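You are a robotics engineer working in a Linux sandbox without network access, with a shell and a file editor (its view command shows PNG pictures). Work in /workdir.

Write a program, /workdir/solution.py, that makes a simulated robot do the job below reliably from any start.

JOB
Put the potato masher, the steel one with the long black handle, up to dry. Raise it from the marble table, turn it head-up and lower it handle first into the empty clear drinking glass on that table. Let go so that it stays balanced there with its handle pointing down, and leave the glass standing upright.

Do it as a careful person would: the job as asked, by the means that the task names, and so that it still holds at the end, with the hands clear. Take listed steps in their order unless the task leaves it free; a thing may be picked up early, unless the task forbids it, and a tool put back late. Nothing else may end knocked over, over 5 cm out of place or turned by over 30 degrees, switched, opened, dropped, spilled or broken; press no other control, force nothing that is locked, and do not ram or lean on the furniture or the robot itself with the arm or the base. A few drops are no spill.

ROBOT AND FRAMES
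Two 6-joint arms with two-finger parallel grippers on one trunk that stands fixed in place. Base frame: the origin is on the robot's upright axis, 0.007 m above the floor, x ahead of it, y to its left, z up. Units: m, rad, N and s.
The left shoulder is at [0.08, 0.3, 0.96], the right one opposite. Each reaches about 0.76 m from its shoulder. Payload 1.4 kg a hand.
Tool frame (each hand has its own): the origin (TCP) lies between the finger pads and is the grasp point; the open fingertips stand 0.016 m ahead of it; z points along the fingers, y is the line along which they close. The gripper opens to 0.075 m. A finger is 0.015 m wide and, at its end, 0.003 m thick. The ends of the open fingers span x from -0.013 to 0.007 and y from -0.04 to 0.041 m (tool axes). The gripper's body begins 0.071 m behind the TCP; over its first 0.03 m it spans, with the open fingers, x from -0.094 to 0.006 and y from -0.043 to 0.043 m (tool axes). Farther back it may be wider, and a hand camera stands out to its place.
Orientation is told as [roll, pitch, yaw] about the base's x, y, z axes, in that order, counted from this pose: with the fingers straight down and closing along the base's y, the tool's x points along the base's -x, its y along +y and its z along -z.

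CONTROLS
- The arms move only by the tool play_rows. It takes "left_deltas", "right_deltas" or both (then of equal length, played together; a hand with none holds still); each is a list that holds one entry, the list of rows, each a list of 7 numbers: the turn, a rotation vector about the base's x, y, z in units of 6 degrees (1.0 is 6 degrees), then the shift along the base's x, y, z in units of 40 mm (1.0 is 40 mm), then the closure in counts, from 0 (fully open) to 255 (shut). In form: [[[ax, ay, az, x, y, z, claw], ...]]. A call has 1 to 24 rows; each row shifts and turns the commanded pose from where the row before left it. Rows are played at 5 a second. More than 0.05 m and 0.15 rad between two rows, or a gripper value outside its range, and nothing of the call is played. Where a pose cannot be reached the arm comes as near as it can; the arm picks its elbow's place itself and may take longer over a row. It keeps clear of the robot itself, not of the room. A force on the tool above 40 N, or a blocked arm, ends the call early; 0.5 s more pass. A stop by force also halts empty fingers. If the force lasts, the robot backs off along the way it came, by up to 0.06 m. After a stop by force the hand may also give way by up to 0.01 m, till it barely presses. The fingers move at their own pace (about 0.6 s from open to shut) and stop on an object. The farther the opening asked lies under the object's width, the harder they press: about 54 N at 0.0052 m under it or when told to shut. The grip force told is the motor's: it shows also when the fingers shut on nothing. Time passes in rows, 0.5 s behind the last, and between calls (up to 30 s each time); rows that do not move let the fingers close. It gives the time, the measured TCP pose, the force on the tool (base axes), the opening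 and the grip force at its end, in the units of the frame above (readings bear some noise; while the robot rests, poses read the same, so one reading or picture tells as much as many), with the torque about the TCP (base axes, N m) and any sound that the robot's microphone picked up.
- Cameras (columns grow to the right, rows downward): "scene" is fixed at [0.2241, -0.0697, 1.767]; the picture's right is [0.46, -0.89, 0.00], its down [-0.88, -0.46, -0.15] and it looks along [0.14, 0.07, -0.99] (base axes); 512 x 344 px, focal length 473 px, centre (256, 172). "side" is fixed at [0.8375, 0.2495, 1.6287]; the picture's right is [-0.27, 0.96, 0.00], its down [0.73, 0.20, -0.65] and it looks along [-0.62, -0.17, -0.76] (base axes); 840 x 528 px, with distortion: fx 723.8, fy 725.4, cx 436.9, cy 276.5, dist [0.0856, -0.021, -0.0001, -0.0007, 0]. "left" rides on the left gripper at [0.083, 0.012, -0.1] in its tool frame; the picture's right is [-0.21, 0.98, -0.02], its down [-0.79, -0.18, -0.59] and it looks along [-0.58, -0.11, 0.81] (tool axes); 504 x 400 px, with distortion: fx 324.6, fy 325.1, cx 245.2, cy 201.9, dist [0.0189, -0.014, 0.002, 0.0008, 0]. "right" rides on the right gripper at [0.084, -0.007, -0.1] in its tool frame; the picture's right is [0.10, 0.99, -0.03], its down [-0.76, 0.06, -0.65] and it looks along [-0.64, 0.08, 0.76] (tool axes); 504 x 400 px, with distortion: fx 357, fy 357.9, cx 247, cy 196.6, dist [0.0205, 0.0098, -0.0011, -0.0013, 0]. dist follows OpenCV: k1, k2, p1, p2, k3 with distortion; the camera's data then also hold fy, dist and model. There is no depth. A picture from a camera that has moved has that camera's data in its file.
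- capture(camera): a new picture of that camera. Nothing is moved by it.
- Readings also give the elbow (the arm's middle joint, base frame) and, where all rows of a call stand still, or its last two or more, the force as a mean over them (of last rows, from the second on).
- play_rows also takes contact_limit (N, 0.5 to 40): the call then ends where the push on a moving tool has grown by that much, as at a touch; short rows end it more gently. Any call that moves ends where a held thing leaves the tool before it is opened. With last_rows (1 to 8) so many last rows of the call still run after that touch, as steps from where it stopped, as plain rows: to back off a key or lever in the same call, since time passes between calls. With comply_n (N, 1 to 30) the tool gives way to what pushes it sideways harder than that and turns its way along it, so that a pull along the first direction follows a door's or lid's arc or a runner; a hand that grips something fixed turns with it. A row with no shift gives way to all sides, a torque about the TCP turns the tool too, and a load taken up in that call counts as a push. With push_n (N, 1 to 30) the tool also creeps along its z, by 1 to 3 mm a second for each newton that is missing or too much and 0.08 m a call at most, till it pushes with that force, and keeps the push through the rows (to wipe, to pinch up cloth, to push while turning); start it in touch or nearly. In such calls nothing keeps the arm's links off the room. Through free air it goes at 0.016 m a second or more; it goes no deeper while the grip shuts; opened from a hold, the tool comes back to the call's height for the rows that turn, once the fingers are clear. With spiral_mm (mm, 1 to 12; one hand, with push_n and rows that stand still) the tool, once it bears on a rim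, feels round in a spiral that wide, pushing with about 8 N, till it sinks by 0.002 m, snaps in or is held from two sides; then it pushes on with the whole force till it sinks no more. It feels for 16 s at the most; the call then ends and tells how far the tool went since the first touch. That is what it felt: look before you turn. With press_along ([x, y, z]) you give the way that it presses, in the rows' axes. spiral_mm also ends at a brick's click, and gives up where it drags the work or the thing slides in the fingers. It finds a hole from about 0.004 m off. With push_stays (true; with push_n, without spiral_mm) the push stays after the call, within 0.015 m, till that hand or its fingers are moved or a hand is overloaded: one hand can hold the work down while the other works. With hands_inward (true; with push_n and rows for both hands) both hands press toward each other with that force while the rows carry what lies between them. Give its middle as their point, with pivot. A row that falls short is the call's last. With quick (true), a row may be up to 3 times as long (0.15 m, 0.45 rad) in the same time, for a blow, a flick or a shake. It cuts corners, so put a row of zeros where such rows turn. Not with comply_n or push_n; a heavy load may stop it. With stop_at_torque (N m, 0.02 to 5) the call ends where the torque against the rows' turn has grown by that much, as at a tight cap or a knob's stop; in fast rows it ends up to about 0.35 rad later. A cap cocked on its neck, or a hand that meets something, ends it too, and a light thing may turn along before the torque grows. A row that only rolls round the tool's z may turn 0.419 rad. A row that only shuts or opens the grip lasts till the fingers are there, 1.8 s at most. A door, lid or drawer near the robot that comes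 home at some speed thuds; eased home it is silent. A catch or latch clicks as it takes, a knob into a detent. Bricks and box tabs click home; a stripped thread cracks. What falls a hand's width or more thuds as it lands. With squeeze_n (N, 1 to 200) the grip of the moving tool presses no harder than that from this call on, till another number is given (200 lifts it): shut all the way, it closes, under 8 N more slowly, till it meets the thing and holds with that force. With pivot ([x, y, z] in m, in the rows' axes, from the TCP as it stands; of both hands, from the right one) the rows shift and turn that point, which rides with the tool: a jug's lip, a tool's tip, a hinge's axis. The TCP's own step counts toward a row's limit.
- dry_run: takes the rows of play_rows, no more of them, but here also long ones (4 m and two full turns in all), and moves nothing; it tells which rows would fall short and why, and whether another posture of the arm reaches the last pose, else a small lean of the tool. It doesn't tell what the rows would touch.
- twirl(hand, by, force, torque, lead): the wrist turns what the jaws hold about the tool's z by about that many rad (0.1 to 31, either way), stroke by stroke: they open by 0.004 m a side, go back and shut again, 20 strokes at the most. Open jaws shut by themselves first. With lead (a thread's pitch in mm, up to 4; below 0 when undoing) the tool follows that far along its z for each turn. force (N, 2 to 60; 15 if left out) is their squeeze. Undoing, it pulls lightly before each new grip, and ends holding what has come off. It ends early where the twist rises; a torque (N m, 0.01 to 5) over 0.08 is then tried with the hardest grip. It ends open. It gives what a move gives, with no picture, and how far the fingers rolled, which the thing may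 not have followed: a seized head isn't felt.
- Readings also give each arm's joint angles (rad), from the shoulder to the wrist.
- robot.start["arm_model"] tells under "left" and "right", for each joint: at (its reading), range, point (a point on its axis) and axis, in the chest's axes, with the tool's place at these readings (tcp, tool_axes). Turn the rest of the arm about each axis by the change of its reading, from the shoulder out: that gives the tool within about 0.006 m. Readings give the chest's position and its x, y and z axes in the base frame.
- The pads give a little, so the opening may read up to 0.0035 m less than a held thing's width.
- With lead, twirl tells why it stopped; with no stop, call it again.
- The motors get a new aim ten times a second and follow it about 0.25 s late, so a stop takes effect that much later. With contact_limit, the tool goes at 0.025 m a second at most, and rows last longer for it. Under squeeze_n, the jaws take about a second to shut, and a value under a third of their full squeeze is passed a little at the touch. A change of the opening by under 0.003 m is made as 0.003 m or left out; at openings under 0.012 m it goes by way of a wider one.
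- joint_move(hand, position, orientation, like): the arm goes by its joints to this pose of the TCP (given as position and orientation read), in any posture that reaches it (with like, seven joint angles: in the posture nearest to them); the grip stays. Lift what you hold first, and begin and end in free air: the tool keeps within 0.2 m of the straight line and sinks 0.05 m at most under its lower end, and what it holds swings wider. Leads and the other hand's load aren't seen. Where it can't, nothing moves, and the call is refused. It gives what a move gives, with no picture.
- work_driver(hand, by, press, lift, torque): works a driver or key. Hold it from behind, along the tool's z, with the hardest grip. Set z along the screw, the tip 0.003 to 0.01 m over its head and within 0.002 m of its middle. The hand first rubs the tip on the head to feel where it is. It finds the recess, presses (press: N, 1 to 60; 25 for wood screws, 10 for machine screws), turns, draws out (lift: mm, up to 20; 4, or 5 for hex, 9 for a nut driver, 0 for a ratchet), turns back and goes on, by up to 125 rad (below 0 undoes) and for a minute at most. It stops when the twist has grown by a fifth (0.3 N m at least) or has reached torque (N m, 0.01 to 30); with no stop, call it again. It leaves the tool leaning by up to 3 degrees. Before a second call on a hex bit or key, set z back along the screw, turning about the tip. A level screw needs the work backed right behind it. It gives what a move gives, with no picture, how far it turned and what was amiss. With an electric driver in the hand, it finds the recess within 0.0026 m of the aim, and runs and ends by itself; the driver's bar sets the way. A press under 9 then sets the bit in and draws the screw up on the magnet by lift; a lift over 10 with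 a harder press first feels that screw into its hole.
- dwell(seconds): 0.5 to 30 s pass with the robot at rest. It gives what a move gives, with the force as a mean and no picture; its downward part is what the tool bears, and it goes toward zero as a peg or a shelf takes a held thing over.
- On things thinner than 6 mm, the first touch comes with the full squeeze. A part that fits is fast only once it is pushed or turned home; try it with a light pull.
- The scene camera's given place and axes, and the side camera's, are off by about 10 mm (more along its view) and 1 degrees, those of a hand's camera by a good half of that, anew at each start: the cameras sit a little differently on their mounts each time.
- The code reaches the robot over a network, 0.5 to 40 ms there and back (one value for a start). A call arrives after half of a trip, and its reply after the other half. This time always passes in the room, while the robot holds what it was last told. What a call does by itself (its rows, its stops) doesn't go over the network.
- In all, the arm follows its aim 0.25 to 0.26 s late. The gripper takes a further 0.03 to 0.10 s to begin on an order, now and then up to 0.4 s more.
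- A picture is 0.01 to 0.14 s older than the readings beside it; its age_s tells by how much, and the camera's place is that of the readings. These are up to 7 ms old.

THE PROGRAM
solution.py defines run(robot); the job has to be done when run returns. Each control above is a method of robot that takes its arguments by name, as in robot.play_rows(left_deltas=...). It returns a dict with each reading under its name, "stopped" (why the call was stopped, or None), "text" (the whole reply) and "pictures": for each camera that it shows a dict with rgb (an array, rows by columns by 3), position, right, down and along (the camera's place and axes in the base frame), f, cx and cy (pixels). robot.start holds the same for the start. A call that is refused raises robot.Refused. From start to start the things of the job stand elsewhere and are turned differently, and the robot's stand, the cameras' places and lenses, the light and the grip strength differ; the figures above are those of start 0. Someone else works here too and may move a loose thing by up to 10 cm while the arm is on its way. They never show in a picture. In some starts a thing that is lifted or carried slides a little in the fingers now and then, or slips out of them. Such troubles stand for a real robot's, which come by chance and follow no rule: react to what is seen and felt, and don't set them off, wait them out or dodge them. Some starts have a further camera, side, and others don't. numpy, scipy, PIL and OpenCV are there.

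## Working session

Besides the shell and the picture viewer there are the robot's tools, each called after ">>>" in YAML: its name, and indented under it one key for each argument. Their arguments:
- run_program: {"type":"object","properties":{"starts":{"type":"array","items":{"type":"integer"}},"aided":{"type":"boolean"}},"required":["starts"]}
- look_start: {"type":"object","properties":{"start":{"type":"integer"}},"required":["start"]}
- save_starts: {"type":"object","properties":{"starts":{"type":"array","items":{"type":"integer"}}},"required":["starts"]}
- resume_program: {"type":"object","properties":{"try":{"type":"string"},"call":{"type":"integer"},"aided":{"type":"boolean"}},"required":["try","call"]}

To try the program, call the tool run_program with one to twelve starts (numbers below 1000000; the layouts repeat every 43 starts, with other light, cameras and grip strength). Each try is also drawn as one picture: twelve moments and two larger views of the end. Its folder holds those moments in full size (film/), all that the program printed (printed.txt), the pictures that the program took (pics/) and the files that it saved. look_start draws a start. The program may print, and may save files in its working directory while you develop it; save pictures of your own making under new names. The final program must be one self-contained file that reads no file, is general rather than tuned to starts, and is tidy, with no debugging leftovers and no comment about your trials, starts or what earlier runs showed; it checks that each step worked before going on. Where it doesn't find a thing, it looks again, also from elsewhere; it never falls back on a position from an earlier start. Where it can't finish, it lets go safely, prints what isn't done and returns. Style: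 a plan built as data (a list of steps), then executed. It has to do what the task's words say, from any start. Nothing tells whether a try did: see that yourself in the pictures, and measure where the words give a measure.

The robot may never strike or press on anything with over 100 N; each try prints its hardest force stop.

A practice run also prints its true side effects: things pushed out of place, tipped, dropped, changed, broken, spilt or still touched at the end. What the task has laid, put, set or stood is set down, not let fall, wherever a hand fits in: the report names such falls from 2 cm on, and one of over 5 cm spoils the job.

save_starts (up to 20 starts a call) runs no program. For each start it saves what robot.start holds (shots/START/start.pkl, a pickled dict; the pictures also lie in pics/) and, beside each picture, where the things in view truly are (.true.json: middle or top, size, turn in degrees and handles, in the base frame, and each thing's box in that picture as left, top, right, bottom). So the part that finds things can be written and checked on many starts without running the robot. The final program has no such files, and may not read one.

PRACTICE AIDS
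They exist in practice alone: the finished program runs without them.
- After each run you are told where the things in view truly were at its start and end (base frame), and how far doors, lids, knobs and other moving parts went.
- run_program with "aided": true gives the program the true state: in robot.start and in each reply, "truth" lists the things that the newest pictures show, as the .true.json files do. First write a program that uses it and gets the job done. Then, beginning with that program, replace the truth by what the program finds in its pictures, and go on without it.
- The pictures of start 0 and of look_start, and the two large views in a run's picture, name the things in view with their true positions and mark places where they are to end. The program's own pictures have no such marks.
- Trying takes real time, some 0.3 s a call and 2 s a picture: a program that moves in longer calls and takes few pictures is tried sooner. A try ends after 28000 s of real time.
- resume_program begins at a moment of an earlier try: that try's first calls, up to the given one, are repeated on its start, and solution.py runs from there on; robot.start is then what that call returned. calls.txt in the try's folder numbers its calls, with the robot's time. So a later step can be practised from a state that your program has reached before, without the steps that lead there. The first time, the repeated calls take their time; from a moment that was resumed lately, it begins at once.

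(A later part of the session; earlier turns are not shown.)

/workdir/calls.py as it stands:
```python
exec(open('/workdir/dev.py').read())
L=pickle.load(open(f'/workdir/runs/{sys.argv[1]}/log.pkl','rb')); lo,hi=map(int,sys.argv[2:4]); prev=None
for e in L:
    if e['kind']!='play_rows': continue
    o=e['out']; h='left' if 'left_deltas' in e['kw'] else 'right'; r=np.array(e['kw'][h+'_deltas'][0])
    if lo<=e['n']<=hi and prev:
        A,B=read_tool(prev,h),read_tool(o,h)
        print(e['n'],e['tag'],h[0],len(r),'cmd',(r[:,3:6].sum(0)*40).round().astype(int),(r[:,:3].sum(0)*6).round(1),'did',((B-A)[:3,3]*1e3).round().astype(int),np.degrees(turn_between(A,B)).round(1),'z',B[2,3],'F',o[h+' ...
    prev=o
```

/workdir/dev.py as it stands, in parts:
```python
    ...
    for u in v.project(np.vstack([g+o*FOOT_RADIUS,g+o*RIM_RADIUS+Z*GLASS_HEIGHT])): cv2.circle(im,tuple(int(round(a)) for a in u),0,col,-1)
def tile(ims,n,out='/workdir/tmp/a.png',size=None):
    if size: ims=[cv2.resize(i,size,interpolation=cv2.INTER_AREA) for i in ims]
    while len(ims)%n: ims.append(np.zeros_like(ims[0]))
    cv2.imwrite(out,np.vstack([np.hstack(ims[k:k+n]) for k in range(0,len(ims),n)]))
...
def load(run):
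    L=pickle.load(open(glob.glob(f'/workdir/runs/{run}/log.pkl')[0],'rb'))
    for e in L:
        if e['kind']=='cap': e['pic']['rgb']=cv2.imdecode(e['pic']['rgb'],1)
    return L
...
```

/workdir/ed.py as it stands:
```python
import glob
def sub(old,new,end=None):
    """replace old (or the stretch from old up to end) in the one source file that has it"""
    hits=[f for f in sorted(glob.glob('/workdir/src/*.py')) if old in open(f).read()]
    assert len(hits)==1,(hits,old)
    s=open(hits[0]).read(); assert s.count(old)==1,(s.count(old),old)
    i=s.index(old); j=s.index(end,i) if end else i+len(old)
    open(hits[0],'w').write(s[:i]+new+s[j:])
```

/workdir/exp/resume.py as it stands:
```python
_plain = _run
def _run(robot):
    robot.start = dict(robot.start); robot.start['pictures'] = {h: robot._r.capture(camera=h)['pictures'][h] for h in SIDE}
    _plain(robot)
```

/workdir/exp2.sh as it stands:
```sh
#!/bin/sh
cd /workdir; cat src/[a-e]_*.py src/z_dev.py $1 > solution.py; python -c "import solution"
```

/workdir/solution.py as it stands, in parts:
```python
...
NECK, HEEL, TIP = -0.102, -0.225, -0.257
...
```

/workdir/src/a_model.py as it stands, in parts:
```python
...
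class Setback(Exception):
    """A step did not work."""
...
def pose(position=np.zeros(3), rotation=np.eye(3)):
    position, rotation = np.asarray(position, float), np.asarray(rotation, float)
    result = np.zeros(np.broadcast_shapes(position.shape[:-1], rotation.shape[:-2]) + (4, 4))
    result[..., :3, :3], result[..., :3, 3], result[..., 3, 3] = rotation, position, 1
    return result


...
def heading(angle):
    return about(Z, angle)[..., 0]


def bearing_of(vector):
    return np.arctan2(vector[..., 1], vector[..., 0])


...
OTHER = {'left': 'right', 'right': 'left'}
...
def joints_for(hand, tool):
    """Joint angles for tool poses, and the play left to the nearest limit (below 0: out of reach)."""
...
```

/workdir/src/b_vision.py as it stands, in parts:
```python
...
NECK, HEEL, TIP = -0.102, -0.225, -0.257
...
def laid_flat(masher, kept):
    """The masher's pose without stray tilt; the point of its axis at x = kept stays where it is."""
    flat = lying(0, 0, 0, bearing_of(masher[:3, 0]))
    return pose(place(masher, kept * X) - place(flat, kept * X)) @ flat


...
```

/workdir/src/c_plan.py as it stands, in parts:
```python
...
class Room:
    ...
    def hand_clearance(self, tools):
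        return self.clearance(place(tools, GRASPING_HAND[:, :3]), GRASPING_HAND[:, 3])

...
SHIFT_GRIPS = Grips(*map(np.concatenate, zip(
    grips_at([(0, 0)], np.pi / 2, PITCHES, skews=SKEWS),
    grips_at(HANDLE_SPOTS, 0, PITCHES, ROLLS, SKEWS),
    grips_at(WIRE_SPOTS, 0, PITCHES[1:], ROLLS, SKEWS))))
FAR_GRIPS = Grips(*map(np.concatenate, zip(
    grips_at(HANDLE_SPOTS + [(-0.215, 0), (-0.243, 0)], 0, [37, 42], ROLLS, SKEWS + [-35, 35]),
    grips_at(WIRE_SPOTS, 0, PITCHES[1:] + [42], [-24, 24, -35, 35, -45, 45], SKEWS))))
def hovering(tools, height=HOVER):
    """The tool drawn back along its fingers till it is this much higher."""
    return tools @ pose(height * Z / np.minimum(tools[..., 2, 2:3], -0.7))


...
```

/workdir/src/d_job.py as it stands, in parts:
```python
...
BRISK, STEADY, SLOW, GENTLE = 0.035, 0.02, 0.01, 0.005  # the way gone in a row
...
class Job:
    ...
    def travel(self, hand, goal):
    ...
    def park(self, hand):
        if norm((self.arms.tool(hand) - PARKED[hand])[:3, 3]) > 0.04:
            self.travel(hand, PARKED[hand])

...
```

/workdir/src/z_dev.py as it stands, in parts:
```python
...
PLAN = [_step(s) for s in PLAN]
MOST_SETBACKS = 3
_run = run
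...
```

>>> resume_program:
  try: "040_start112"
  call: 16
  aided: true

```text
start 112: the program ran to its end; ended at 45 s after 12 calls; force stops 0; side effects: none; picture: runs/046_start112/film.png
truly, at the start (base frame, m): potato masher middle [0.752, 0.202, 0.771], turned -1.0 degrees; juice glass middle [0.563, 0.031, 0.811], turned 105.0 degrees; ladle middle [0.458, 0.443, 0.802], turned -106.0 degrees; paper napkin middle [0.088, 0.525, 0.759], its own corners [[0.071, 0.637, 0.759], [-0.024, 0.507, 0.759], [0.106, 0.413, 0.759], [0.2, 0.543, 0.759]], 100% lying open; wiping cloth middle [0.249, 0.662, 0.759], its own corners [[0.214, 0.783, 0.762], [0.126, 0.665, 0.759], [0.283, 0.547, 0.76], [0.371, 0.665, 0.759]], 100% lying open
truly, at the end (base frame, m): potato masher middle [0.821, 0.129, 0.771], turned 3.0 degrees; juice glass middle [0.563, 0.031, 0.811], turned 105.0 degrees; paper napkin middle [0.088, 0.525, 0.759], its own corners [[0.071, 0.637, 0.759], [-0.024, 0.507, 0.759], [0.106, 0.413, 0.759], [0.2, 0.543, 0.759]], 100% lying open; wiping cloth middle [0.249, 0.662, 0.759], its own corners [[0.214, 0.783, 0.762], [0.126, 0.665, 0.759], [0.283, 0.547, 0.76], [0.371, 0.665, 0.759]], 100% lying open; ladle middle [0.458, 0.443, 0.802], turned -106.0 degrees; banknote middle [0.011, 0.652, 0.759], its own corners [[-0.072, 0.665, 0.759], [0.051, 0.579, 0.759], [0.094, 0.639, 0.759], [-0.029, 0.725, 0.759]], 100% lying open; banknote middle [-0.046, 0.582, 0.759], its own corners [[-0.127, 0.6, 0.759], [-0.011, 0.506, 0.759], [0.036, 0.564, 0.759], [-0.081, 0.658, 0.759]], 100% lying open; banknote checker lamp switch middle [0.172, 0.85, 0.92], turned to 0.0 degrees (shut 0.0, open 90.0)
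truly, parts that move: banknote checker lamp switch turns from 0 (shut) to 90 (open) degrees: 0 at the start, 0 to 0 on the way, 0 at the end
Could not bring a hand over the masher: this grasp is out of reach.
Could not bring a hand over the masher: no hand can take the masher to the glass.
Could not bring a hand over the masher: no hand can take the masher to the glass.
Not done: bring a hand over the masher; take the masher and raise it; see that it sits in the fingers; turn it
```

```bash
cd /workdir && python - <<'E'
import sys; sys.path.insert(0,'/workdir')
from ed import sub
sub("HANDLE_SPOTS + [(-0.215, 0), (-0.243, 0)]", "HANDLE_SPOTS + [(-0.215, 0)]")
sub("""    for grips, doubt in ((SHIFT_GRIPS, 0), (FAR_GRIPS, 0), (FAR_GRIPS, 0.01), (FAR_GRIPS, 0.02)):
""", """    for grips, doubt in [(SHIFT_GRIPS, 0)] + [(FAR_GRIPS, doubt) for doubt in (0, 0.01, 0.02, 0.04, 0.06)]:
""")
sub("""        tool = self.masher @ approach
        if joints_for(hand, tool)[1] < -0.03 or self.room.hand_clearance(tool) < 0.004:
            raise Setback('this grasp is out of reach')
""", """        self.grasping_tool()

    def grasping_tool(self):
        \"\"\"The tool's pose for the grasp. A handle that lies too far out is taken nearer to its end.\"\"\"
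        hand, approach, held, _ = self.grasp
        for short in np.arange(0, 0.06, 0.003) if held[0, 3] < NECK else [0]:
            tool = pose(-short * heading(bearing_of(self.masher[:3, 0]))) @ self.masher @ approach
            if joints_for(hand, tool)[1] > -0.03 and self.room.hand_clearance(tool) > 0.004:
                return tool
        raise Setback('this grasp is out of reach')
""")
sub("""        hand, approach, held, _ = self.grasp
        tool, by_handle = self.masher @ approach, held[0, 3] < NECK
""", """        hand, _, held, _ = self.grasp
        tool, by_handle = self.grasping_tool(), held[0, 3] < NECK
""")
sub("hovering(self.masher @ approach, 0.05), STEADY", "hovering(self.grasping_tool(), 0.05), STEADY")
sub("""laid_flat(masher, along)
        self.grasping_tool()
""", """laid_flat(masher, along)
""")
sub("""        hand, approach = self.grasp.hand, self.grasp.approach
        self.park(OTHER[hand])
        self.travel(hand, hovering(self.masher @ approach))
""", """        hand = self.grasp.hand
        self.park(OTHER[hand])
        self.travel(hand, hovering(self.masher @ self.grasp.approach))
""")
E
./exp2.sh exp/resume.py
```

```text
(no output)
```

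>>> resume_program:
  try: "040_start112"
  call: 16
  aided: true

```text
start 112: the program ran to its end; ended at 378 s after 309 calls; force stops 0; side effects: none; picture: runs/047_start112/film.png
truly, at the start (base frame, m): potato masher middle [0.752, 0.202, 0.771], turned -1.0 degrees; juice glass middle [0.563, 0.031, 0.811], turned 105.0 degrees; ladle middle [0.458, 0.443, 0.802], turned -106.0 degrees; paper napkin middle [0.088, 0.525, 0.759], its own corners [[0.071, 0.637, 0.759], [-0.024, 0.507, 0.759], [0.106, 0.413, 0.759], [0.2, 0.543, 0.759]], 100% lying open; wiping cloth middle [0.249, 0.662, 0.759], its own corners [[0.214, 0.783, 0.762], [0.126, 0.665, 0.759], [0.283, 0.547, 0.76], [0.371, 0.665, 0.759]], 100% lying open
truly, at the end (base frame, m): potato masher middle [0.59, 0.041, 0.887], turned 25.0 degrees; juice glass middle [0.563, 0.031, 0.811], turned 105.0 degrees; paper napkin middle [0.088, 0.525, 0.759], its own corners [[0.071, 0.637, 0.759], [-0.024, 0.507, 0.759], [0.106, 0.413, 0.759], [0.2, 0.543, 0.759]], 100% lying open; wiping cloth middle [0.249, 0.662, 0.759], its own corners [[0.214, 0.783, 0.762], [0.126, 0.665, 0.759], [0.283, 0.547, 0.76], [0.371, 0.665, 0.759]], 100% lying open; ladle middle [0.458, 0.443, 0.802], turned -106.0 degrees; banknote middle [0.011, 0.652, 0.759], its own corners [[-0.072, 0.665, 0.759], [0.051, 0.579, 0.759], [0.094, 0.639, 0.759], [-0.029, 0.725, 0.759]], 100% lying open; banknote middle [-0.046, 0.582, 0.759], its own corners [[-0.127, 0.6, 0.759], [-0.011, 0.506, 0.759], [0.036, 0.564, 0.759], [-0.081, 0.658, 0.759]], 100% lying open; banknote checker lamp switch middle [0.172, 0.85, 0.92], turned to 0.0 degrees (shut 0.0, open 90.0)
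truly, parts that move: banknote checker lamp switch turns from 0 (shut) to 90 (open) degrees: 0 at the start, 0 to 0 on the way, 0 at the end
Done: the masher stands handle down in the glass.
```

```bash
cd /workdir && grep -v -E "glass \[|head|lying|free_hands|clear_view" runs/047_start112/trace.txt | head -26 | cut -c1-140; python calls.py 047_start112 22 40 | cut -c1-140 | awk 'NR%1==0' | head -14
```

```text
[0 t=27] survey
[4 t=33] approach
   masher [956 135 781] yaw 3 left at [-215    0] tilt 43 roll -12 skew 0 ease -1.14 ('to', array([596, 403, 781]), 60)
   fit 0.76 [0.92 0.66] moved [-12   0  19]
   fit 0.71 [0.8  0.65] moved [-14   3   6]
[11 t=43] take
   ! 12 left hand out of reach, approached as far as the arm can: row 6 (row 6: the arm is stretched; short by 0.005 m and 0.0 rad)
   ! 13 left hand out of reach, approached as far as the arm can: row 1 (row 1: the arm is stretched; short by 0.005 m and 0.017 rad)
   ! 14 left hand out of reach, approached as far as the arm can: row 1 (row 1: the arm is stretched; short by 0.005 m and 0.0 rad)
   ! 15 left hand out of reach, approached as far as the arm can: row 1 (row 1: the arm is stretched; short by 0.007 m and 0.0 rad)
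   touch 5
   touch 2
   width 0.0172 55.3
   ! 33 left hand out of reach, approached as far as the arm can: row 3 (row 3: the arm is stretched; short by 0.009 m and 0.0 rad)
   ! 35 left hand out of reach, approached as far as the arm can: row 1 (row 1: the arm is stretched; short by 0.007 m and 0.017 rad)
[35 t=65] shift
   touch -4
[57 t=92] survey
[58 t=92] approach
   masher [656 406 789] yaw 57 left at [-205    0] tilt 37 roll 0 skew 0 ease 0.72 ('to', array([631, 368, 789]), 60)
   fit 0.87 [0.98 0.81] moved [-24  -2   1]
   fit 0.87 [0.98 0.78] moved [ 3  6 -2]
[65 t=103] take
   touch -6
   touch -8
   width 0.0175 54.5
22 take l 1 cmd [-1  0 11] [0. 0. 0.] did [-6 -4 -6] [ 0.4  1.2 -0.3] z 0.7896 F [1.3, -0.8, -1.1] w 0.0519 
23 take l 3 cmd [0 0 0] [0. 0. 0.] did [-2  2 -3] [0.3 0.3 0.2] z 0.787 F [4.5, -0.6, -1.1] w 0.032 
24 take l 1 cmd [ 1  0 -5] [-0.1 -0.   0. ] did [0 1 0] [-0.  -0.   0.1] z 0.787 F [4.2, -0.3, -0.9] w 0.032 
25 take l 1 cmd [ 0  0 -5] [-0.  0. -0.] did [ 2 -2  1] [-0.1 -0.5  0. ] z 0.7885 F [-4.5, 0.6, 1.7] w 0.032 
26 take l 1 cmd [ 0  1 -5] [ 0.   0.2 -0. ] did [ 1  0 -2] [-0.1 -0.5  0. ] z 0.7869 F [6.2, -2.6, 0.0] w 0.032 
27 take l 1 cmd [-1  0 -5] [ 0.1  0.4 -0. ] did [ 1  0 -1] [-0.1  0.1 -0.1] z 0.7858 F [-3.6, 0.5, 4.1] w 0.032 
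28 take l 1 cmd [-1  1 -5] [0.1 0.3 0. ] did [0 1 0] [-0. -0.  0.] z 0.7857 F [-3.2, -0.1, 4.0] w 0.032 
29 take l 1 cmd [-1  0 -5] [0.1 0.3 0. ] did [ 0 -1  0] [ 0.   0.  -0.1] z 0.7856 F [-5.7, 0.7, 5.4] w 0.032 
30 take l 1 cmd [-1  0  9] [0. 0. 0.] did [0 0 1] [ 0.  -0.   0.1] z 0.7864 F [3.2, -1.9, 3.0] w 0.032 
31 take l 3 cmd [0 0 0] [0. 0. 0.] did [0 0 1] [ 0.2  0.  -0. ] z 0.7877 F [-1.2, 0.4, 1.8] w 0.0172 
32 take l 4 cmd [ 0  0 35] [0. 0. 0.] did [-8  4  4] [0.7 2.4 0.1] z 0.7912 F [-1.8, 0.0, -2.3] w 0.0172 
33 take l 4 cmd [ 8 -4 31] [-0.7 -2.4 -0.1] did [-8  4 -3] [0.5 2.4 0. ] z 0.7883 F [0.6, 1.5, -4.1] w 0.0172 
34 take l 4 cmd [16 -8 34] [-1.2 -4.8 -0.1] did [ 19 -10  48] [-2.1 -6.7 -0.3] z 0.8363 F [-1.3, -0.1, -4.2] w 0.0172 
35 take l 2 cmd [ -3   2 -14] [0.9 1.9 0.2] did [-3  1 -7] [0.3 0.9 0.1] z 0.8296 F [-0.1, 0.5, -3.9] w 0.0172 
```

```bash
cd /workdir && python - <<'E'
import sys; sys.path.insert(0,'/workdir')
from ed import sub
sub("(0.001, 0.026) if by_handle", "(0.008, 0.026) if by_handle")
sub("A handle that lies too far out is taken nearer to its end.", "For the handle's end, the arm goes out as far as it can.")
sub("0.003) if held[0, 3] < NECK else [0]", "0.003) if held[0, 3] < HEEL + 0.025 else [0]")
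E
sed -i 's/^MOST_SETBACKS = 3/MOST_SETBACKS = 4/' src/z_dev.py; ./build.sh final && cp solution.py final_v3.py && awk 'length>120' solution.py | wc -l; diff final_v2.py solution.py
```

```text
1422 solution.py
0
747c747
<     for grips, doubt in ((SHIFT_GRIPS, 0), (FAR_GRIPS, 0), (FAR_GRIPS, 0.01), (FAR_GRIPS, 0.02)):
---
>     for grips, doubt in [(SHIFT_GRIPS, 0)] + [(FAR_GRIPS, doubt) for doubt in (0, 0.01, 0.02, 0.04, 0.06)]:
1243c1243
<         hand, approach = self.grasp.hand, self.grasp.approach
---
>         hand = self.grasp.hand
1245c1245
<         self.travel(hand, hovering(self.masher @ approach))
---
>         self.travel(hand, hovering(self.masher @ self.grasp.approach))
1248c1248
<         self.check(self.arms.settle(hand, hovering(self.masher @ approach, 0.05), STEADY, within=0.008))
---
>         self.check(self.arms.settle(hand, hovering(self.grasping_tool(), 0.05), STEADY, within=0.008))
1264,1266d1263
<         tool = self.masher @ approach
<         if joints_for(hand, tool)[1] < -0.03 or self.room.hand_clearance(tool) < 0.004:
<             raise Setback('this grasp is out of reach')
1268c1265,1266
<     def take(self):
---
>     def grasping_tool(self):
>         """The tool's pose for the grasp. For the handle's end, the arm goes out as far as it can."""
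1270c1268,1276
<         tool, by_handle = self.masher @ approach, held[0, 3] < NECK
---
>         for short in np.arange(0, 0.06, 0.003) if held[0, 3] < HEEL + 0.025 else [0]:
>             tool = pose(-short * heading(bearing_of(self.masher[:3, 0]))) @ self.masher @ approach
>             if joints_for(hand, tool)[1] > -0.03 and self.room.hand_clearance(tool) > 0.004:
>                 return tool
>         raise Setback('this grasp is out of reach')
> 
>     def take(self):
>         hand, _, held, _ = self.grasp
>         tool, by_handle = self.grasping_tool(), held[0, 3] < NECK
```

>>> run_program:
  starts: [113,116,117,118,141,143,147,155]

```text
start 113: the program ran to its end; ended at 128 s after 95 calls; force stops 0; side effects: none; picture: runs/048_start113/film.png
truly, at the start (base frame, m): potato masher middle [0.468, 0.135, 0.765], turned 143.0 degrees; juice glass middle [0.582, -0.16, 0.806], turned 37.0 degrees; ladle middle [0.735, 0.283, 0.797], turned 139.0 degrees; paper napkin middle [0.55, 0.647, 0.754], its own corners [[0.627, 0.73, 0.754], [0.467, 0.724, 0.754], [0.474, 0.564, 0.754], [0.633, 0.57, 0.754]], 100% lying open
truly, at the end (base frame, m): potato masher middle [0.608, -0.144, 0.881], turned 32.0 degrees; juice glass middle [0.582, -0.16, 0.806], turned 37.0 degrees
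Done: the masher stands handle down in the glass.

start 116: the program ran to its end; ended at 160 s after 124 calls; force stops 0; side effects: none; picture: runs/048_start116/film.png
truly, at the start (base frame, m): potato masher middle [0.455, 0.159, 0.775], turned 128.0 degrees; juice glass middle [0.52, -0.16, 0.816], turned 53.0 degrees; ladle middle [0.801, 0.216, 0.807], turned 160.0 degrees; paper napkin middle [0.589, 0.623, 0.764], its own corners [[0.657, 0.713, 0.764], [0.498, 0.691, 0.764], [0.521, 0.532, 0.764], [0.679, 0.555, 0.764]], 100% lying open
truly, at the end (base frame, m): potato masher middle [0.548, -0.147, 0.892], turned 31.0 degrees; juice glass middle [0.52, -0.16, 0.816], turned 53.0 degrees
Could not bring a hand over the masher: the masher is not where it was.
Done: the masher stands handle down in the glass.

start 117: the program ran to its end; ended at 173 s after 126 calls; force stops 0; side effects: none; picture: runs/048_start117/film.png
truly, at the start (base frame, m): potato masher middle [0.563, 0.062, 0.766], turned 77.0 degrees; juice glass middle [0.634, -0.131, 0.807], turned 128.0 degrees; ladle middle [0.587, 0.326, 0.798], turned -176.0 degrees; paper napkin middle [0.158, 0.57, 0.755], its own corners [[0.163, 0.683, 0.755], [0.045, 0.575, 0.755], [0.152, 0.457, 0.754], [0.271, 0.564, 0.754]], 100% lying open
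truly, at the end (base frame, m): potato masher middle [0.653, -0.107, 0.882], turned 59.0 degrees; juice glass middle [0.634, -0.131, 0.807], turned 128.0 degrees; paper napkin middle [0.158, 0.57, 0.755], its own corners [[0.163, 0.683, 0.755], [0.045, 0.575, 0.755], [0.152, 0.457, 0.754], [0.271, 0.564, 0.754]], 100% lying open; ladle middle [0.587, 0.326, 0.798], turned -176.0 degrees
Could not bring a hand over the masher: the masher is not where it was.
Done: the masher stands handle down in the glass.

start 118: the program ran to its end; ended at 148 s after 118 calls; force stops 0; side effects: none; picture: runs/048_start118/film.png
truly, at the start (base frame, m): potato masher middle [0.447, 0.13, 0.776], turned 177.0 degrees; juice glass middle [0.695, -0.13, 0.816], turned 6.0 degrees; ladle middle [0.62, 0.45, 0.807], turned -105.0 degrees; paper napkin middle [0.328, 0.556, 0.764], its own corners [[0.324, 0.669, 0.765], [0.215, 0.552, 0.764], [0.332, 0.443, 0.764], [0.441, 0.56, 0.764]], 100% lying open; banknote middle [0.202, 0.629, 0.764], its own corners [[0.124, 0.657, 0.764], [0.228, 0.549, 0.764], [0.281, 0.601, 0.764], [0.177, 0.709, 0.764]], 100% lying open; wiping cloth middle [0.505, 0.673, 0.765], its own corners [[0.485, 0.797, 0.767], [0.383, 0.69, 0.765], [0.524, 0.554, 0.765], [0.626, 0.661, 0.765]], 100% lying open; banknote middle [0.267, 0.692, 0.764], its own corners [[0.187, 0.714, 0.764], [0.298, 0.614, 0.764], [0.347, 0.669, 0.764], [0.236, 0.769, 0.765]], 100% lying open
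truly, at the end (base frame, m): potato masher middle [0.675, -0.108, 0.892], turned 142.0 degrees; juice glass middle [0.695, -0.13, 0.816], turned 6.0 degrees; banknote middle [0.202, 0.629, 0.764], its own corners [[0.124, 0.657, 0.764], [0.228, 0.549, 0.764], [0.281, 0.601, 0.764], [0.177, 0.709, 0.764]], 100% lying open; paper napkin middle [0.328, 0.556, 0.764], its own corners [[0.324, 0.669, 0.765], [0.215, 0.552, 0.764], [0.332, 0.443, 0.764], [0.441, 0.56, 0.764]], 100% lying open; banknote middle [0.267, 0.692, 0.764], its own corners [[0.187, 0.714, 0.764], [0.298, 0.614, 0.764], [0.347, 0.669, 0.764], [0.236, 0.769, 0.765]], 100% lying open; wiping cloth middle [0.505, 0.673, 0.765], its own corners [[0.485, 0.797, 0.767], [0.383, 0.69, 0.765], [0.524, 0.554, 0.765], [0.626, 0.661, 0.765]], 100% lying open
Done: the masher stands handle down in the glass.

start 141: the program ran to its end; ended at 128 s after 96 calls; force stops 0; side effects: none; picture: runs/048_start141/film.png
truly, at the start (base frame, m): potato masher middle [0.658, -0.047, 0.763], turned -104.0 degrees; juice glass middle [0.543, 0.041, 0.804], turned 12.0 degrees
truly, at the end (base frame, m): potato masher middle [0.556, 0.069, 0.879], turned 69.0 degrees; juice glass middle [0.543, 0.041, 0.804], turned 12.0 degrees
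Done: the masher stands handle down in the glass.

start 143: the program ran to its end; ended at 217 s after 167 calls; force stops 0; side effects: none; picture: runs/048_start143/film.png
truly, at the start (base frame, m): potato masher middle [0.682, 0.002, 0.779], turned -157.0 degrees; juice glass middle [0.461, -0.02, 0.819], turned -119.0 degrees
truly, at the end (base frame, m): potato masher middle [0.49, -0.031, 0.895], turned -27.0 degrees; juice glass middle [0.461, -0.02, 0.819], turned -119.0 degrees
Could not bring a hand over the masher: the masher is not where it was.
Done: the masher stands handle down in the glass.

start 147: the program ran to its end; ended at 365 s after 264 calls; force stops 0; side effects: none; picture: runs/048_start147/film.png
truly, at the start (base frame, m): potato masher middle [0.566, 0.074, 0.764], turned 134.0 degrees; juice glass middle [0.719, -0.103, 0.804], turned 162.0 degrees
truly, at the end (base frame, m): potato masher middle [0.712, -0.074, 0.88], turned 114.0 degrees; juice glass middle [0.719, -0.103, 0.804], turned 162.0 degrees
Could not centre its handle over the glass: the handle and the glass are not to be seen together.
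Could not turn it head-up: the masher slipped from the fingers.
Done: the masher stands handle down in the glass.

start 155: the program ran to its end; ended at 357 s after 304 calls; force stops 0; side effects: none; picture: runs/048_start155/film.png
truly, at the start (base frame, m): potato masher middle [0.752, 0.202, 0.771], turned -1.0 degrees; juice glass middle [0.563, 0.031, 0.811], turned 105.0 degrees; ladle middle [0.458, 0.443, 0.802], turned -106.0 degrees; paper napkin middle [0.088, 0.525, 0.759], its own corners [[0.071, 0.637, 0.759], [-0.024, 0.507, 0.759], [0.106, 0.413, 0.759], [0.2, 0.543, 0.759]], 100% lying open; wiping cloth middle [0.249, 0.662, 0.759], its own corners [[0.214, 0.783, 0.762], [0.126, 0.665, 0.759], [0.283, 0.547, 0.76], [0.371, 0.665, 0.759]], 100% lying open
truly, at the end (base frame, m): potato masher middle [0.587, 0.05, 0.887], turned 40.0 degrees; juice glass middle [0.563, 0.031, 0.811], turned 105.0 degrees; paper napkin middle [0.088, 0.525, 0.759], its own corners [[0.071, 0.637, 0.759], [-0.024, 0.507, 0.759], [0.106, 0.413, 0.759], [0.2, 0.543, 0.759]], 100% lying open; wiping cloth middle [0.249, 0.662, 0.759], its own corners [[0.214, 0.783, 0.762], [0.126, 0.665, 0.759], [0.283, 0.547, 0.76], [0.371, 0.665, 0.759]], 100% lying open; ladle middle [0.458, 0.443, 0.802], turned -106.0 degrees; banknote middle [0.011, 0.652, 0.759], its own corners [[-0.072, 0.665, 0.759], [0.051, 0.579, 0.759], [0.094, 0.639, 0.759], [-0.029, 0.725, 0.759]], 100% lying open; banknote middle [-0.046, 0.582, 0.759], its own corners [[-0.127, 0.6, 0.759], [-0.011, 0.506, 0.759], [0.036, 0.564, 0.759], [-0.081, 0.658, 0.759]], 100% lying open; banknote checker lamp switch middle [0.172, 0.85, 0.92], turned to 0.0 degrees (shut 0.0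, open 90.0)
truly, parts that move: banknote checker lamp switch turns from 0 (shut) to 90 (open) degrees: 0 at the start, 0 to 0 on the way, 0 at the end
Could not bring a hand over the masher: the masher is not where it was.
Done: the masher stands handle down in the glass.
```

>>> run_program:
  starts: [33,34,35,36,37,38,39,40,41,42]

```text
start 33: the program ran to its end; ended at 259 s after 210 calls; force stops 0; side effects: none; picture: runs/049_start33/film.png
truly, at the start (base frame, m): potato masher middle [0.561, 0.107, 0.771], turned -17.0 degrees; juice glass middle [0.569, -0.128, 0.811], turned 166.0 degrees; ladle middle [0.452, 0.474, 0.802], turned -150.0 degrees; paper napkin middle [0.121, 0.619, 0.759], its own corners [[0.11, 0.731, 0.76], [0.008, 0.608, 0.759], [0.132, 0.506, 0.759], [0.234, 0.629, 0.759]], 100% lying open
truly, at the end (base frame, m): potato masher middle [0.594, -0.109, 0.887], turned 46.0 degrees; juice glass middle [0.569, -0.128, 0.811], turned 166.0 degrees; ladle middle [0.452, 0.474, 0.802], turned -150.0 degrees; paper napkin middle [0.121, 0.619, 0.759], its own corners [[0.11, 0.731, 0.76], [0.008, 0.608, 0.759], [0.132, 0.506, 0.759], [0.234, 0.629, 0.759]], 100% lying open; wiping cloth middle [0.29, 0.746, 0.759], its own corners [[0.263, 0.869, 0.762], [0.167, 0.756, 0.76], [0.317, 0.628, 0.76], [0.412, 0.741, 0.76]], 100% lying open; banknote middle [-0.009, 0.684, 0.759], its own corners [[-0.089, 0.708, 0.759], [0.021, 0.606, 0.759], [0.071, 0.661, 0.759], [-0.039, 0.762, 0.759]], 100% lying open; banknote middle [0.052, 0.75, 0.759], its own corners [[-0.03, 0.768, 0.759], [0.087, 0.675, 0.759], [0.134, 0.732, 0.759], [0.016, 0.826, 0.759]], 100% lying open
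Could not turn it head-up: the masher slipped from the fingers.
Could not see that it sits in the fingers: the plate does not sit square in the fingers.
Done: the masher stands handle down in the glass.

start 34: the program ran to its end; ended at 161 s after 120 calls; force stops 0; side effects: none; picture: runs/049_start34/film.png
truly, at the start (base frame, m): potato masher middle [0.522, 0.224, 0.769], turned -57.0 degrees; juice glass middle [0.514, -0.026, 0.81], turned 52.0 degrees; ladle middle [0.443, 0.407, 0.801], turned -156.0 degrees; paper napkin middle [0.192, 0.533, 0.758], its own corners [[0.191, 0.646, 0.758], [0.079, 0.532, 0.758], [0.194, 0.42, 0.758], [0.305, 0.534, 0.758]], 100% lying open; wiping cloth middle [0.371, 0.646, 0.758], its own corners [[0.354, 0.77, 0.761], [0.25, 0.666, 0.758], [0.388, 0.526, 0.759], [0.493, 0.631, 0.758]], 100% lying open
truly, at the end (base frame, m): potato masher middle [0.493, -0.04, 0.886], turned -157.0 degrees; juice glass middle [0.519, -0.026, 0.81], turned 51.0 degrees; paper napkin middle [0.192, 0.533, 0.758], its own corners [[0.191, 0.646, 0.758], [0.079, 0.532, 0.758], [0.194, 0.42, 0.758], [0.305, 0.534, 0.758]], 100% lying open; ladle middle [0.443, 0.407, 0.801], turned -156.0 degrees; banknote middle [0.068, 0.609, 0.758], its own corners [[-0.01, 0.639, 0.758], [0.092, 0.529, 0.758], [0.146, 0.579, 0.758], [0.045, 0.689, 0.758]], 100% lying open; banknote middle [0.134, 0.67, 0.758], its own corners [[0.054, 0.694, 0.758], [0.163, 0.591, 0.758], [0.214, 0.645, 0.758], [0.105, 0.748, 0.758]], 100% lying open; wiping cloth middle [0.371, 0.646, 0.758], its own corners [[0.354, 0.77, 0.761], [0.25, 0.666, 0.758], [0.388, 0.526, 0.759], [0.493, 0.631, 0.758]], 100% lying open; baklava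 piece middle [-0.055, 0.738, 0.774], turned -137.0 degrees; baklava piece middle [0.0, 0.787, 0.774], turned -135.0 degrees
Could not bring a hand over the masher: the masher is not where it was.
Done: the masher stands handle down in the glass.

start 35: the program ran to its end; ended at 182 s after 143 calls; force stops 0; side effects: none; picture: runs/049_start35/film.png
truly, at the start (base frame, m): potato masher middle [0.367, 0.091, 0.777], turned -140.0 degrees; juice glass middle [0.461, -0.101, 0.818], turned 73.0 degrees; ladle middle [0.515, 0.426, 0.809], turned -167.0 degrees
truly, at the end (base frame, m): potato masher middle [0.487, -0.116, 0.893], turned -38.0 degrees; juice glass middle [0.461, -0.101, 0.818], turned 73.0 degrees; ladle middle [0.515, 0.426, 0.809], turned -167.0 degrees
Could not lay it within easy reach: the masher slipped from the fingers.
Done: the masher stands handle down in the glass.

start 36: the program ran to its end; ended at 189 s after 153 calls; force stops 0; side effects: none; picture: runs/049_start36/film.png
truly, at the start (base frame, m): potato masher middle [0.645, -0.08, 0.769], turned 34.0 degrees; juice glass middle [0.721, -0.238, 0.81], turned -63.0 degrees; ladle middle [0.665, 0.234, 0.801], turned 170.0 degrees; paper napkin middle [0.17, 0.545, 0.758], its own corners [[0.173, 0.658, 0.758], [0.057, 0.547, 0.758], [0.168, 0.431, 0.758], [0.283, 0.542, 0.758]], 100% lying open; wiping cloth middle [0.353, 0.651, 0.758], its own corners [[0.34, 0.776, 0.761], [0.232, 0.675, 0.758], [0.366, 0.531, 0.759], [0.474, 0.632, 0.758]], 100% lying open
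truly, at the end (base frame, m): potato masher middle [0.709, -0.211, 0.885], turned 118.0 degrees; juice glass middle [0.722, -0.238, 0.81], turned -62.0 degrees; paper napkin middle [0.17, 0.545, 0.758], its own corners [[0.173, 0.658, 0.758], [0.057, 0.547, 0.758], [0.168, 0.431, 0.758], [0.283, 0.542, 0.758]], 100% lying open; banknote middle [0.049, 0.625, 0.758], its own corners [[-0.028, 0.657, 0.758], [0.07, 0.544, 0.758], [0.126, 0.592, 0.758], [0.028, 0.706, 0.758]], 100% lying open; banknote middle [0.117, 0.683, 0.758], its own corners [[0.038, 0.711, 0.758], [0.143, 0.604, 0.758], [0.196, 0.656, 0.758], [0.091, 0.763, 0.758]], 100% lying open; wiping cloth middle [0.353, 0.651, 0.758], its own corners [[0.34, 0.776, 0.761], [0.232, 0.675, 0.758], [0.366, 0.531, 0.759], [0.474, 0.632, 0.758]], 100% lying open; banknote checker lamp switch middle [0.31, 0.85, 0.918], turned to 0.0 degrees (shut 0.0, open 90.0)
truly, parts that move: banknote checker lamp switch turns from 0 (shut) to 90 (open) degrees: 0 at the start, 0 to 0 on the way, 0 at the end
Done: the masher stands handle down in the glass.

start 37: the program ran to its end; ended at 134 s after 101 calls; force stops 0; side effects: none; picture: runs/049_start37/film.png
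truly, at the start (base frame, m): potato masher middle [0.421, 0.084, 0.775], turned 160.0 degrees; juice glass middle [0.642, -0.077, 0.815], turned -161.0 degrees; ladle middle [0.602, 0.298, 0.806], turned -108.0 degrees; paper napkin middle [0.188, 0.543, 0.763], its own corners [[0.185, 0.656, 0.764], [0.075, 0.539, 0.763], [0.191, 0.43, 0.763], [0.301, 0.546, 0.763]], 100% lying open; wiping cloth middle [0.365, 0.658, 0.763], its own corners [[0.346, 0.783, 0.766], [0.243, 0.676, 0.764], [0.384, 0.54, 0.764], [0.487, 0.646, 0.764]], 100% lying open
truly, at the end (base frame, m): potato masher middle [0.665, -0.058, 0.891], turned 43.0 degrees; juice glass middle [0.642, -0.077, 0.815], turned -161.0 degrees; paper napkin middle [0.188, 0.543, 0.763], its own corners [[0.185, 0.656, 0.764], [0.075, 0.539, 0.763], [0.191, 0.43, 0.763], [0.301, 0.546, 0.763]], 100% lying open; banknote middle [0.063, 0.616, 0.763], its own corners [[-0.016, 0.645, 0.763], [0.088, 0.536, 0.763], [0.141, 0.588, 0.763], [0.038, 0.696, 0.763]], 100% lying open; banknote middle [0.128, 0.678, 0.763], its own corners [[0.047, 0.702, 0.763], [0.158, 0.601, 0.763], [0.208, 0.655, 0.763], [0.097, 0.756, 0.763]], 100% lying open; wiping cloth middle [0.365, 0.658, 0.763], its own corners [[0.346, 0.783, 0.766], [0.243, 0.676, 0.764], [0.384, 0.54, 0.764], [0.487, 0.646, 0.764]], 100% lying open
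Done: the masher stands handle down in the glass.

start 38: the program ran to its end; ended at 227 s after 178 calls; force stops 0; side effects: none; picture: runs/049_start38/film.png
truly, at the start (base frame, m): potato masher middle [0.597, 0.313, 0.767], turned 16.0 degrees; juice glass middle [0.479, -0.214, 0.807], turned 82.0 degrees; ladle middle [0.423, 0.475, 0.798], turned -160.0 degrees
truly, at the end (base frame, m): potato masher middle [0.507, -0.203, 0.883], turned 30.0 degrees; juice glass middle [0.479, -0.214, 0.807], turned 82.0 degrees; ladle middle [0.423, 0.475, 0.798], turned -160.0 degrees; paper napkin middle [0.048, 0.606, 0.755], its own corners [[0.039, 0.719, 0.755], [-0.065, 0.597, 0.755], [0.057, 0.493, 0.755], [0.161, 0.616, 0.755]], 100% lying open; wiping cloth middle [0.218, 0.731, 0.755], its own corners [[0.192, 0.854, 0.758], [0.096, 0.743, 0.755], [0.244, 0.614, 0.756], [0.341, 0.726, 0.755]], 100% lying open
Could not bring a hand over the masher: the masher is not where it was.
Done: the masher stands handle down in the glass.

start 39: the program ran to its end; ended at 125 s after 97 calls; force stops 0; side effects: none; picture: runs/049_start39/film.png
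truly, at the start (base frame, m): potato masher middle [0.435, -0.004, 0.763], turned -153.0 degrees; juice glass middle [0.582, -0.13, 0.804], turned 75.0 degrees; ladle middle [0.659, 0.255, 0.795], turned 177.0 degrees; wiping cloth middle [0.458, 0.653, 0.752], its own corners [[0.449, 0.778, 0.754], [0.338, 0.681, 0.752], [0.468, 0.533, 0.752], [0.579, 0.631, 0.752]], 100% lying open
truly, at the end (base frame, m): potato masher middle [0.554, -0.143, 0.879], turned -163.0 degrees; juice glass middle [0.582, -0.13, 0.804], turned 75.0 degrees
Done: the masher stands handle down in the glass.

start 40: the program ran to its end; ended at 146 s after 113 calls; force stops 0; side effects: none; picture: runs/049_start40/film.png
truly, at the start (base frame, m): potato masher middle [0.39, 0.171, 0.769], turned 135.0 degrees; juice glass middle [0.514, -0.219, 0.81], turned 95.0 degrees; ladle middle [0.559, 0.295, 0.801], turned -85.0 degrees; paper napkin middle [0.136, 0.567, 0.757], its own corners [[0.133, 0.68, 0.758], [0.023, 0.565, 0.757], [0.138, 0.454, 0.757], [0.249, 0.569, 0.757]], 100% lying open; wiping cloth middle [0.314, 0.681, 0.758], its own corners [[0.295, 0.806, 0.76], [0.192, 0.7, 0.758], [0.332, 0.562, 0.758], [0.435, 0.668, 0.758]], 100% lying open
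truly, at the end (base frame, m): potato masher middle [0.543, -0.214, 0.885], turned 14.0 degrees; juice glass middle [0.514, -0.219, 0.81], turned 95.0 degrees; paper napkin middle [0.136, 0.567, 0.757], its own corners [[0.133, 0.68, 0.758], [0.023, 0.565, 0.757], [0.138, 0.454, 0.757], [0.249, 0.569, 0.757]], 100% lying open; wiping cloth middle [0.314, 0.681, 0.758], its own corners [[0.295, 0.806, 0.76], [0.192, 0.7, 0.758], [0.332, 0.562, 0.758], [0.435, 0.668, 0.758]], 100% lying open; banknote middle [0.011, 0.642, 0.757], its own corners [[-0.068, 0.671, 0.757], [0.035, 0.562, 0.757], [0.089, 0.612, 0.757], [-0.014, 0.722, 0.757]], 100% lying open; banknote middle [0.076, 0.703, 0.757], its own corners [[-0.004, 0.727, 0.757], [0.106, 0.625, 0.757], [0.157, 0.679, 0.757], [0.046, 0.781, 0.758]], 100% lying open
Done: the masher stands handle down in the glass.

start 41: the program ran to its end; ended at 119 s after 94 calls; force stops 0; side effects: none; picture: runs/049_start41/film.png
truly, at the start (base frame, m): potato masher middle [0.444, 0.097, 0.77], turned -136.0 degrees; juice glass middle [0.511, -0.165, 0.81], turned -8.0 degrees; ladle middle [0.521, 0.383, 0.801], turned -138.0 degrees; paper napkin middle [0.108, 0.586, 0.758], its own corners [[0.1, 0.699, 0.759], [-0.004, 0.578, 0.758], [0.117, 0.473, 0.758], [0.221, 0.595, 0.758]], 100% lying open; wiping cloth middle [0.28, 0.71, 0.759], its own corners [[0.255, 0.833, 0.761], [0.157, 0.722, 0.759], [0.304, 0.592, 0.759], [0.402, 0.703, 0.759]], 100% lying open
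truly, at the end (base frame, m): potato masher middle [0.483, -0.176, 0.886], turned -165.0 degrees; juice glass middle [0.512, -0.165, 0.81], turned -8.0 degrees; paper napkin middle [0.108, 0.586, 0.758], its own corners [[0.1, 0.699, 0.759], [-0.004, 0.578, 0.758], [0.117, 0.473, 0.758], [0.221, 0.595, 0.758]], 100% lying open; wiping cloth middle [0.28, 0.71, 0.759], its own corners [[0.255, 0.833, 0.761], [0.157, 0.722, 0.759], [0.304, 0.592, 0.759], [0.402, 0.703, 0.759]], 100% lying open; ladle middle [0.521, 0.383, 0.801], turned -138.0 degrees; banknote middle [-0.02, 0.654, 0.758], its own corners [[-0.1, 0.679, 0.758], [0.008, 0.575, 0.758], [0.059, 0.629, 0.758], [-0.049, 0.732, 0.758]], 100% lying open; banknote middle [0.042, 0.719, 0.758], its own corners [[-0.04, 0.738, 0.758], [0.076, 0.643, 0.758], [0.123, 0.7, 0.758], [0.008, 0.795, 0.759]], 100% lying open; banknote checker lamp switch middle [0.218, 0.904, 0.919], turned to 0.0 degrees (shut 0.0, open 90.0)
truly, parts that move: banknote checker lamp switch turns from 0 (shut) to 90 (open) degrees: 0 at the start, 0 to 0 on the way, 0 at the end
Done: the masher stands handle down in the glass.

start 42: the program ran to its end; ended at 313 s after 239 calls; force stops 0; side effects: none; picture: runs/049_start42/film.png
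truly, at the start (base frame, m): potato masher middle [0.7, 0.13, 0.782], turned -81.0 degrees; juice glass middle [0.509, -0.114, 0.822], turned 21.0 degrees; ladle middle [0.609, 0.343, 0.813], turned -116.0 degrees; paper napkin middle [0.326, 0.524, 0.77], its own corners [[0.33, 0.637, 0.77], [0.213, 0.528, 0.77], [0.323, 0.411, 0.77], [0.439, 0.52, 0.77]], 100% lying open; wiping cloth middle [0.51, 0.629, 0.77], its own corners [[0.499, 0.754, 0.773], [0.39, 0.654, 0.77], [0.522, 0.509, 0.771], [0.631, 0.608, 0.77]], 100% lying open; banknote middle [0.206, 0.605, 0.77], its own corners [[0.129, 0.639, 0.77], [0.226, 0.524, 0.77], [0.282, 0.572, 0.77], [0.186, 0.686, 0.77]], 100% lying open
truly, at the end (base frame, m): potato masher middle [0.479, -0.12, 0.898], turned -176.0 degrees; juice glass middle [0.509, -0.114, 0.822], turned 21.0 degrees; banknote middle [0.206, 0.605, 0.77], its own corners [[0.129, 0.639, 0.77], [0.226, 0.524, 0.77], [0.282, 0.572, 0.77], [0.186, 0.686, 0.77]], 100% lying open; paper napkin middle [0.326, 0.524, 0.77], its own corners [[0.33, 0.637, 0.77], [0.213, 0.528, 0.77], [0.323, 0.411, 0.77], [0.439, 0.52, 0.77]], 100% lying open; wiping cloth middle [0.51, 0.629, 0.77], its own corners [[0.499, 0.754, 0.773], [0.39, 0.654, 0.77], [0.522, 0.509, 0.771], [0.631, 0.608, 0.77]], 100% lying open
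Could not bring a hand over the masher: the masher is not where it was.
Could not take the masher and raise it: the fingers missed the masher.
Could not take the masher and raise it: the fingers missed the masher.
Done: the masher stands handle down in the glass.
```

```bash
cd /workdir && cmp solution.py final_v3.py && cmp solution.py runs/049_start42/solution.py && echo same && python - <<'E'
import cv2,numpy as np
ims=[]
for r in [f'049_start{s}' for s in range(33,43)]+[f'048_start{s}' for s in (113,116,117,118,141,143,147,155)]:
    im=cv2.imread(f'runs/{r}/film.png')[600:,:640]
    m=(im[...,0]>240)&(im[...,1]<30)&(im[...,2]>240); ys,xs=np.nonzero(m)
    cx,cy=(xs.min()+xs.max())/2,(ys.min()+ys.max())/2
    import glob
    f=cv2.imread(sorted(glob.glob(f'runs/{r}/film/*.png'))[-1])
    if f.shape[:2]!=(344,512): f=cv2.imread(sorted(glob.glob(f'runs/{r}/pics/*scene.png'))[-1])
    k=344/400
    c=cv2.resize(cv2.getRectSubPix(f,(130,130),(float((cx-22)*k),float(cy*k))),(210,210),interpolation=cv2.INTER_CUBIC)
    cv2.putText(c,r.split('start')[1],(4,18),0,.6,(0,0,255),2); ims.append(c)
cv2.imwrite('tmp/a.png',np.vstack([np.hstack(ims[k:k+6]) for k in (0,6,12)]))
E
```

```text
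same
```

View /workdir/tmp/a.png

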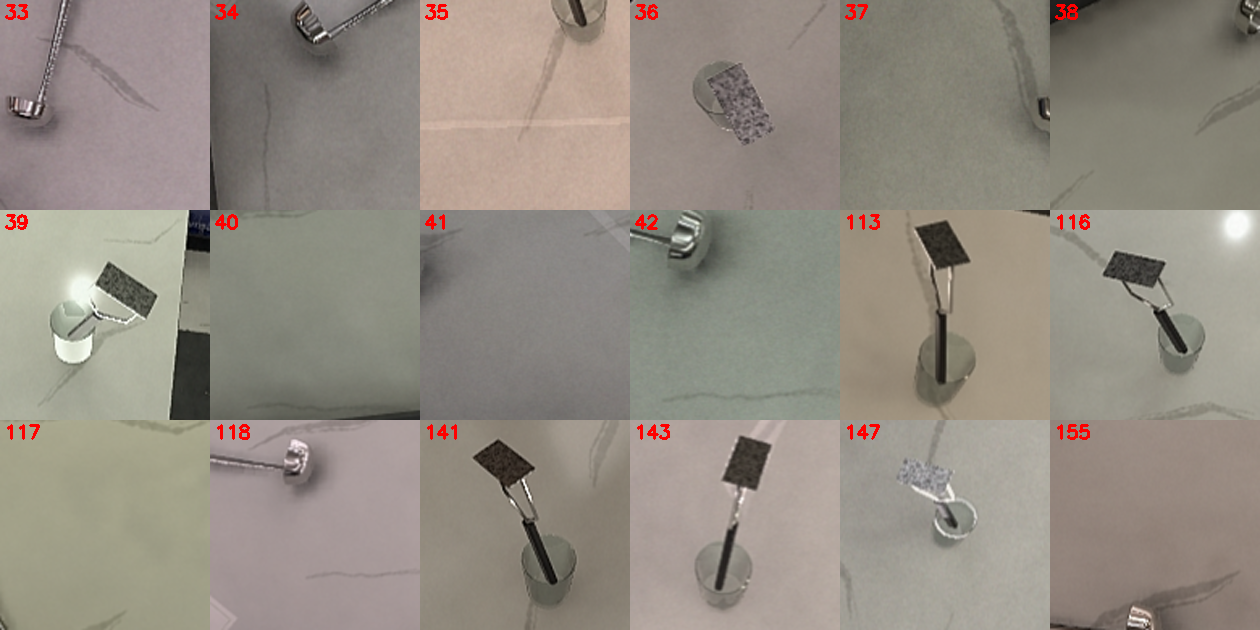

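```bash
cd /workdir && python - <<'E'
import cv2,numpy as np,glob,json
G={'049_start33':(.569,-.128),'049_start34':(.519,-.026),'049_start35':(.461,-.101),'049_start37':(.642,-.077),'049_start38':(.479,-.214),'049_start40':(.514,-.219),'049_start41':(.512,-.165),'049_start42':(.509,-.114),'048_start117':(.634,-.131),'048_start118':(.695,-.13),'048_start155':(.563,.031),'049_start36':(.722,-.238)}
ims=[]
for r,g in G.items():
    c=json.load(open(f'runs/{r}/pics/000_scene.json')); d=np.array([*g,.9])-c['position']; z=d@c['along']
    u,v=c['cx']+c['f']*(d@c['right'])/z,c['cy']+c['f']*(d@c['down'])/z
    f=cv2.imread(sorted(glob.glob(f'runs/{r}/pics/*scene.png'))[-1])
    im=cv2.resize(cv2.getRectSubPix(f,(150,150),(float(u),float(v))),(200,200),interpolation=cv2.INTER_CUBIC)
    cv2.putText(im,r.split('start')[1],(4,18),0,.6,(0,0,255),2); ims.append(im)
cv2.imwrite('tmp/a.png',np.vstack([np.hstack(ims[k:k+6]) for k in (0,6)]))
E
```

```text
(no output)
```

View /workdir/tmp/a.png

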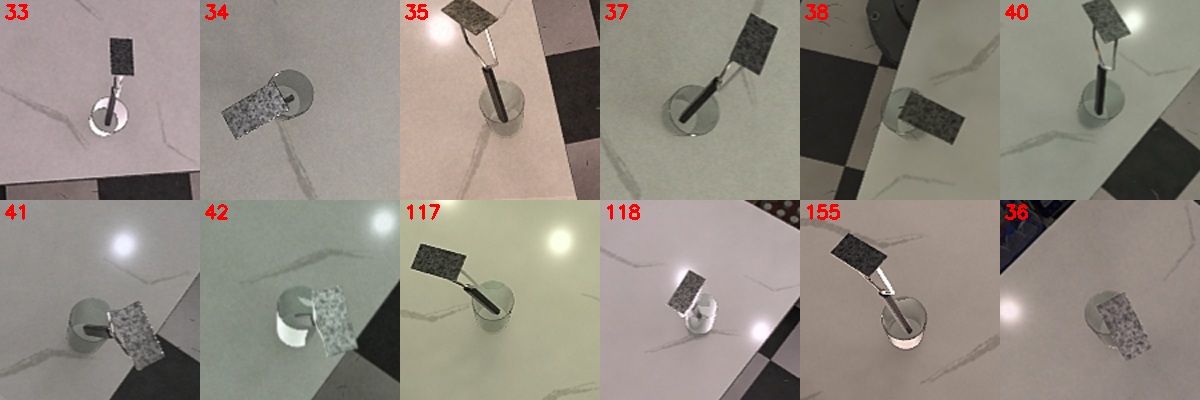

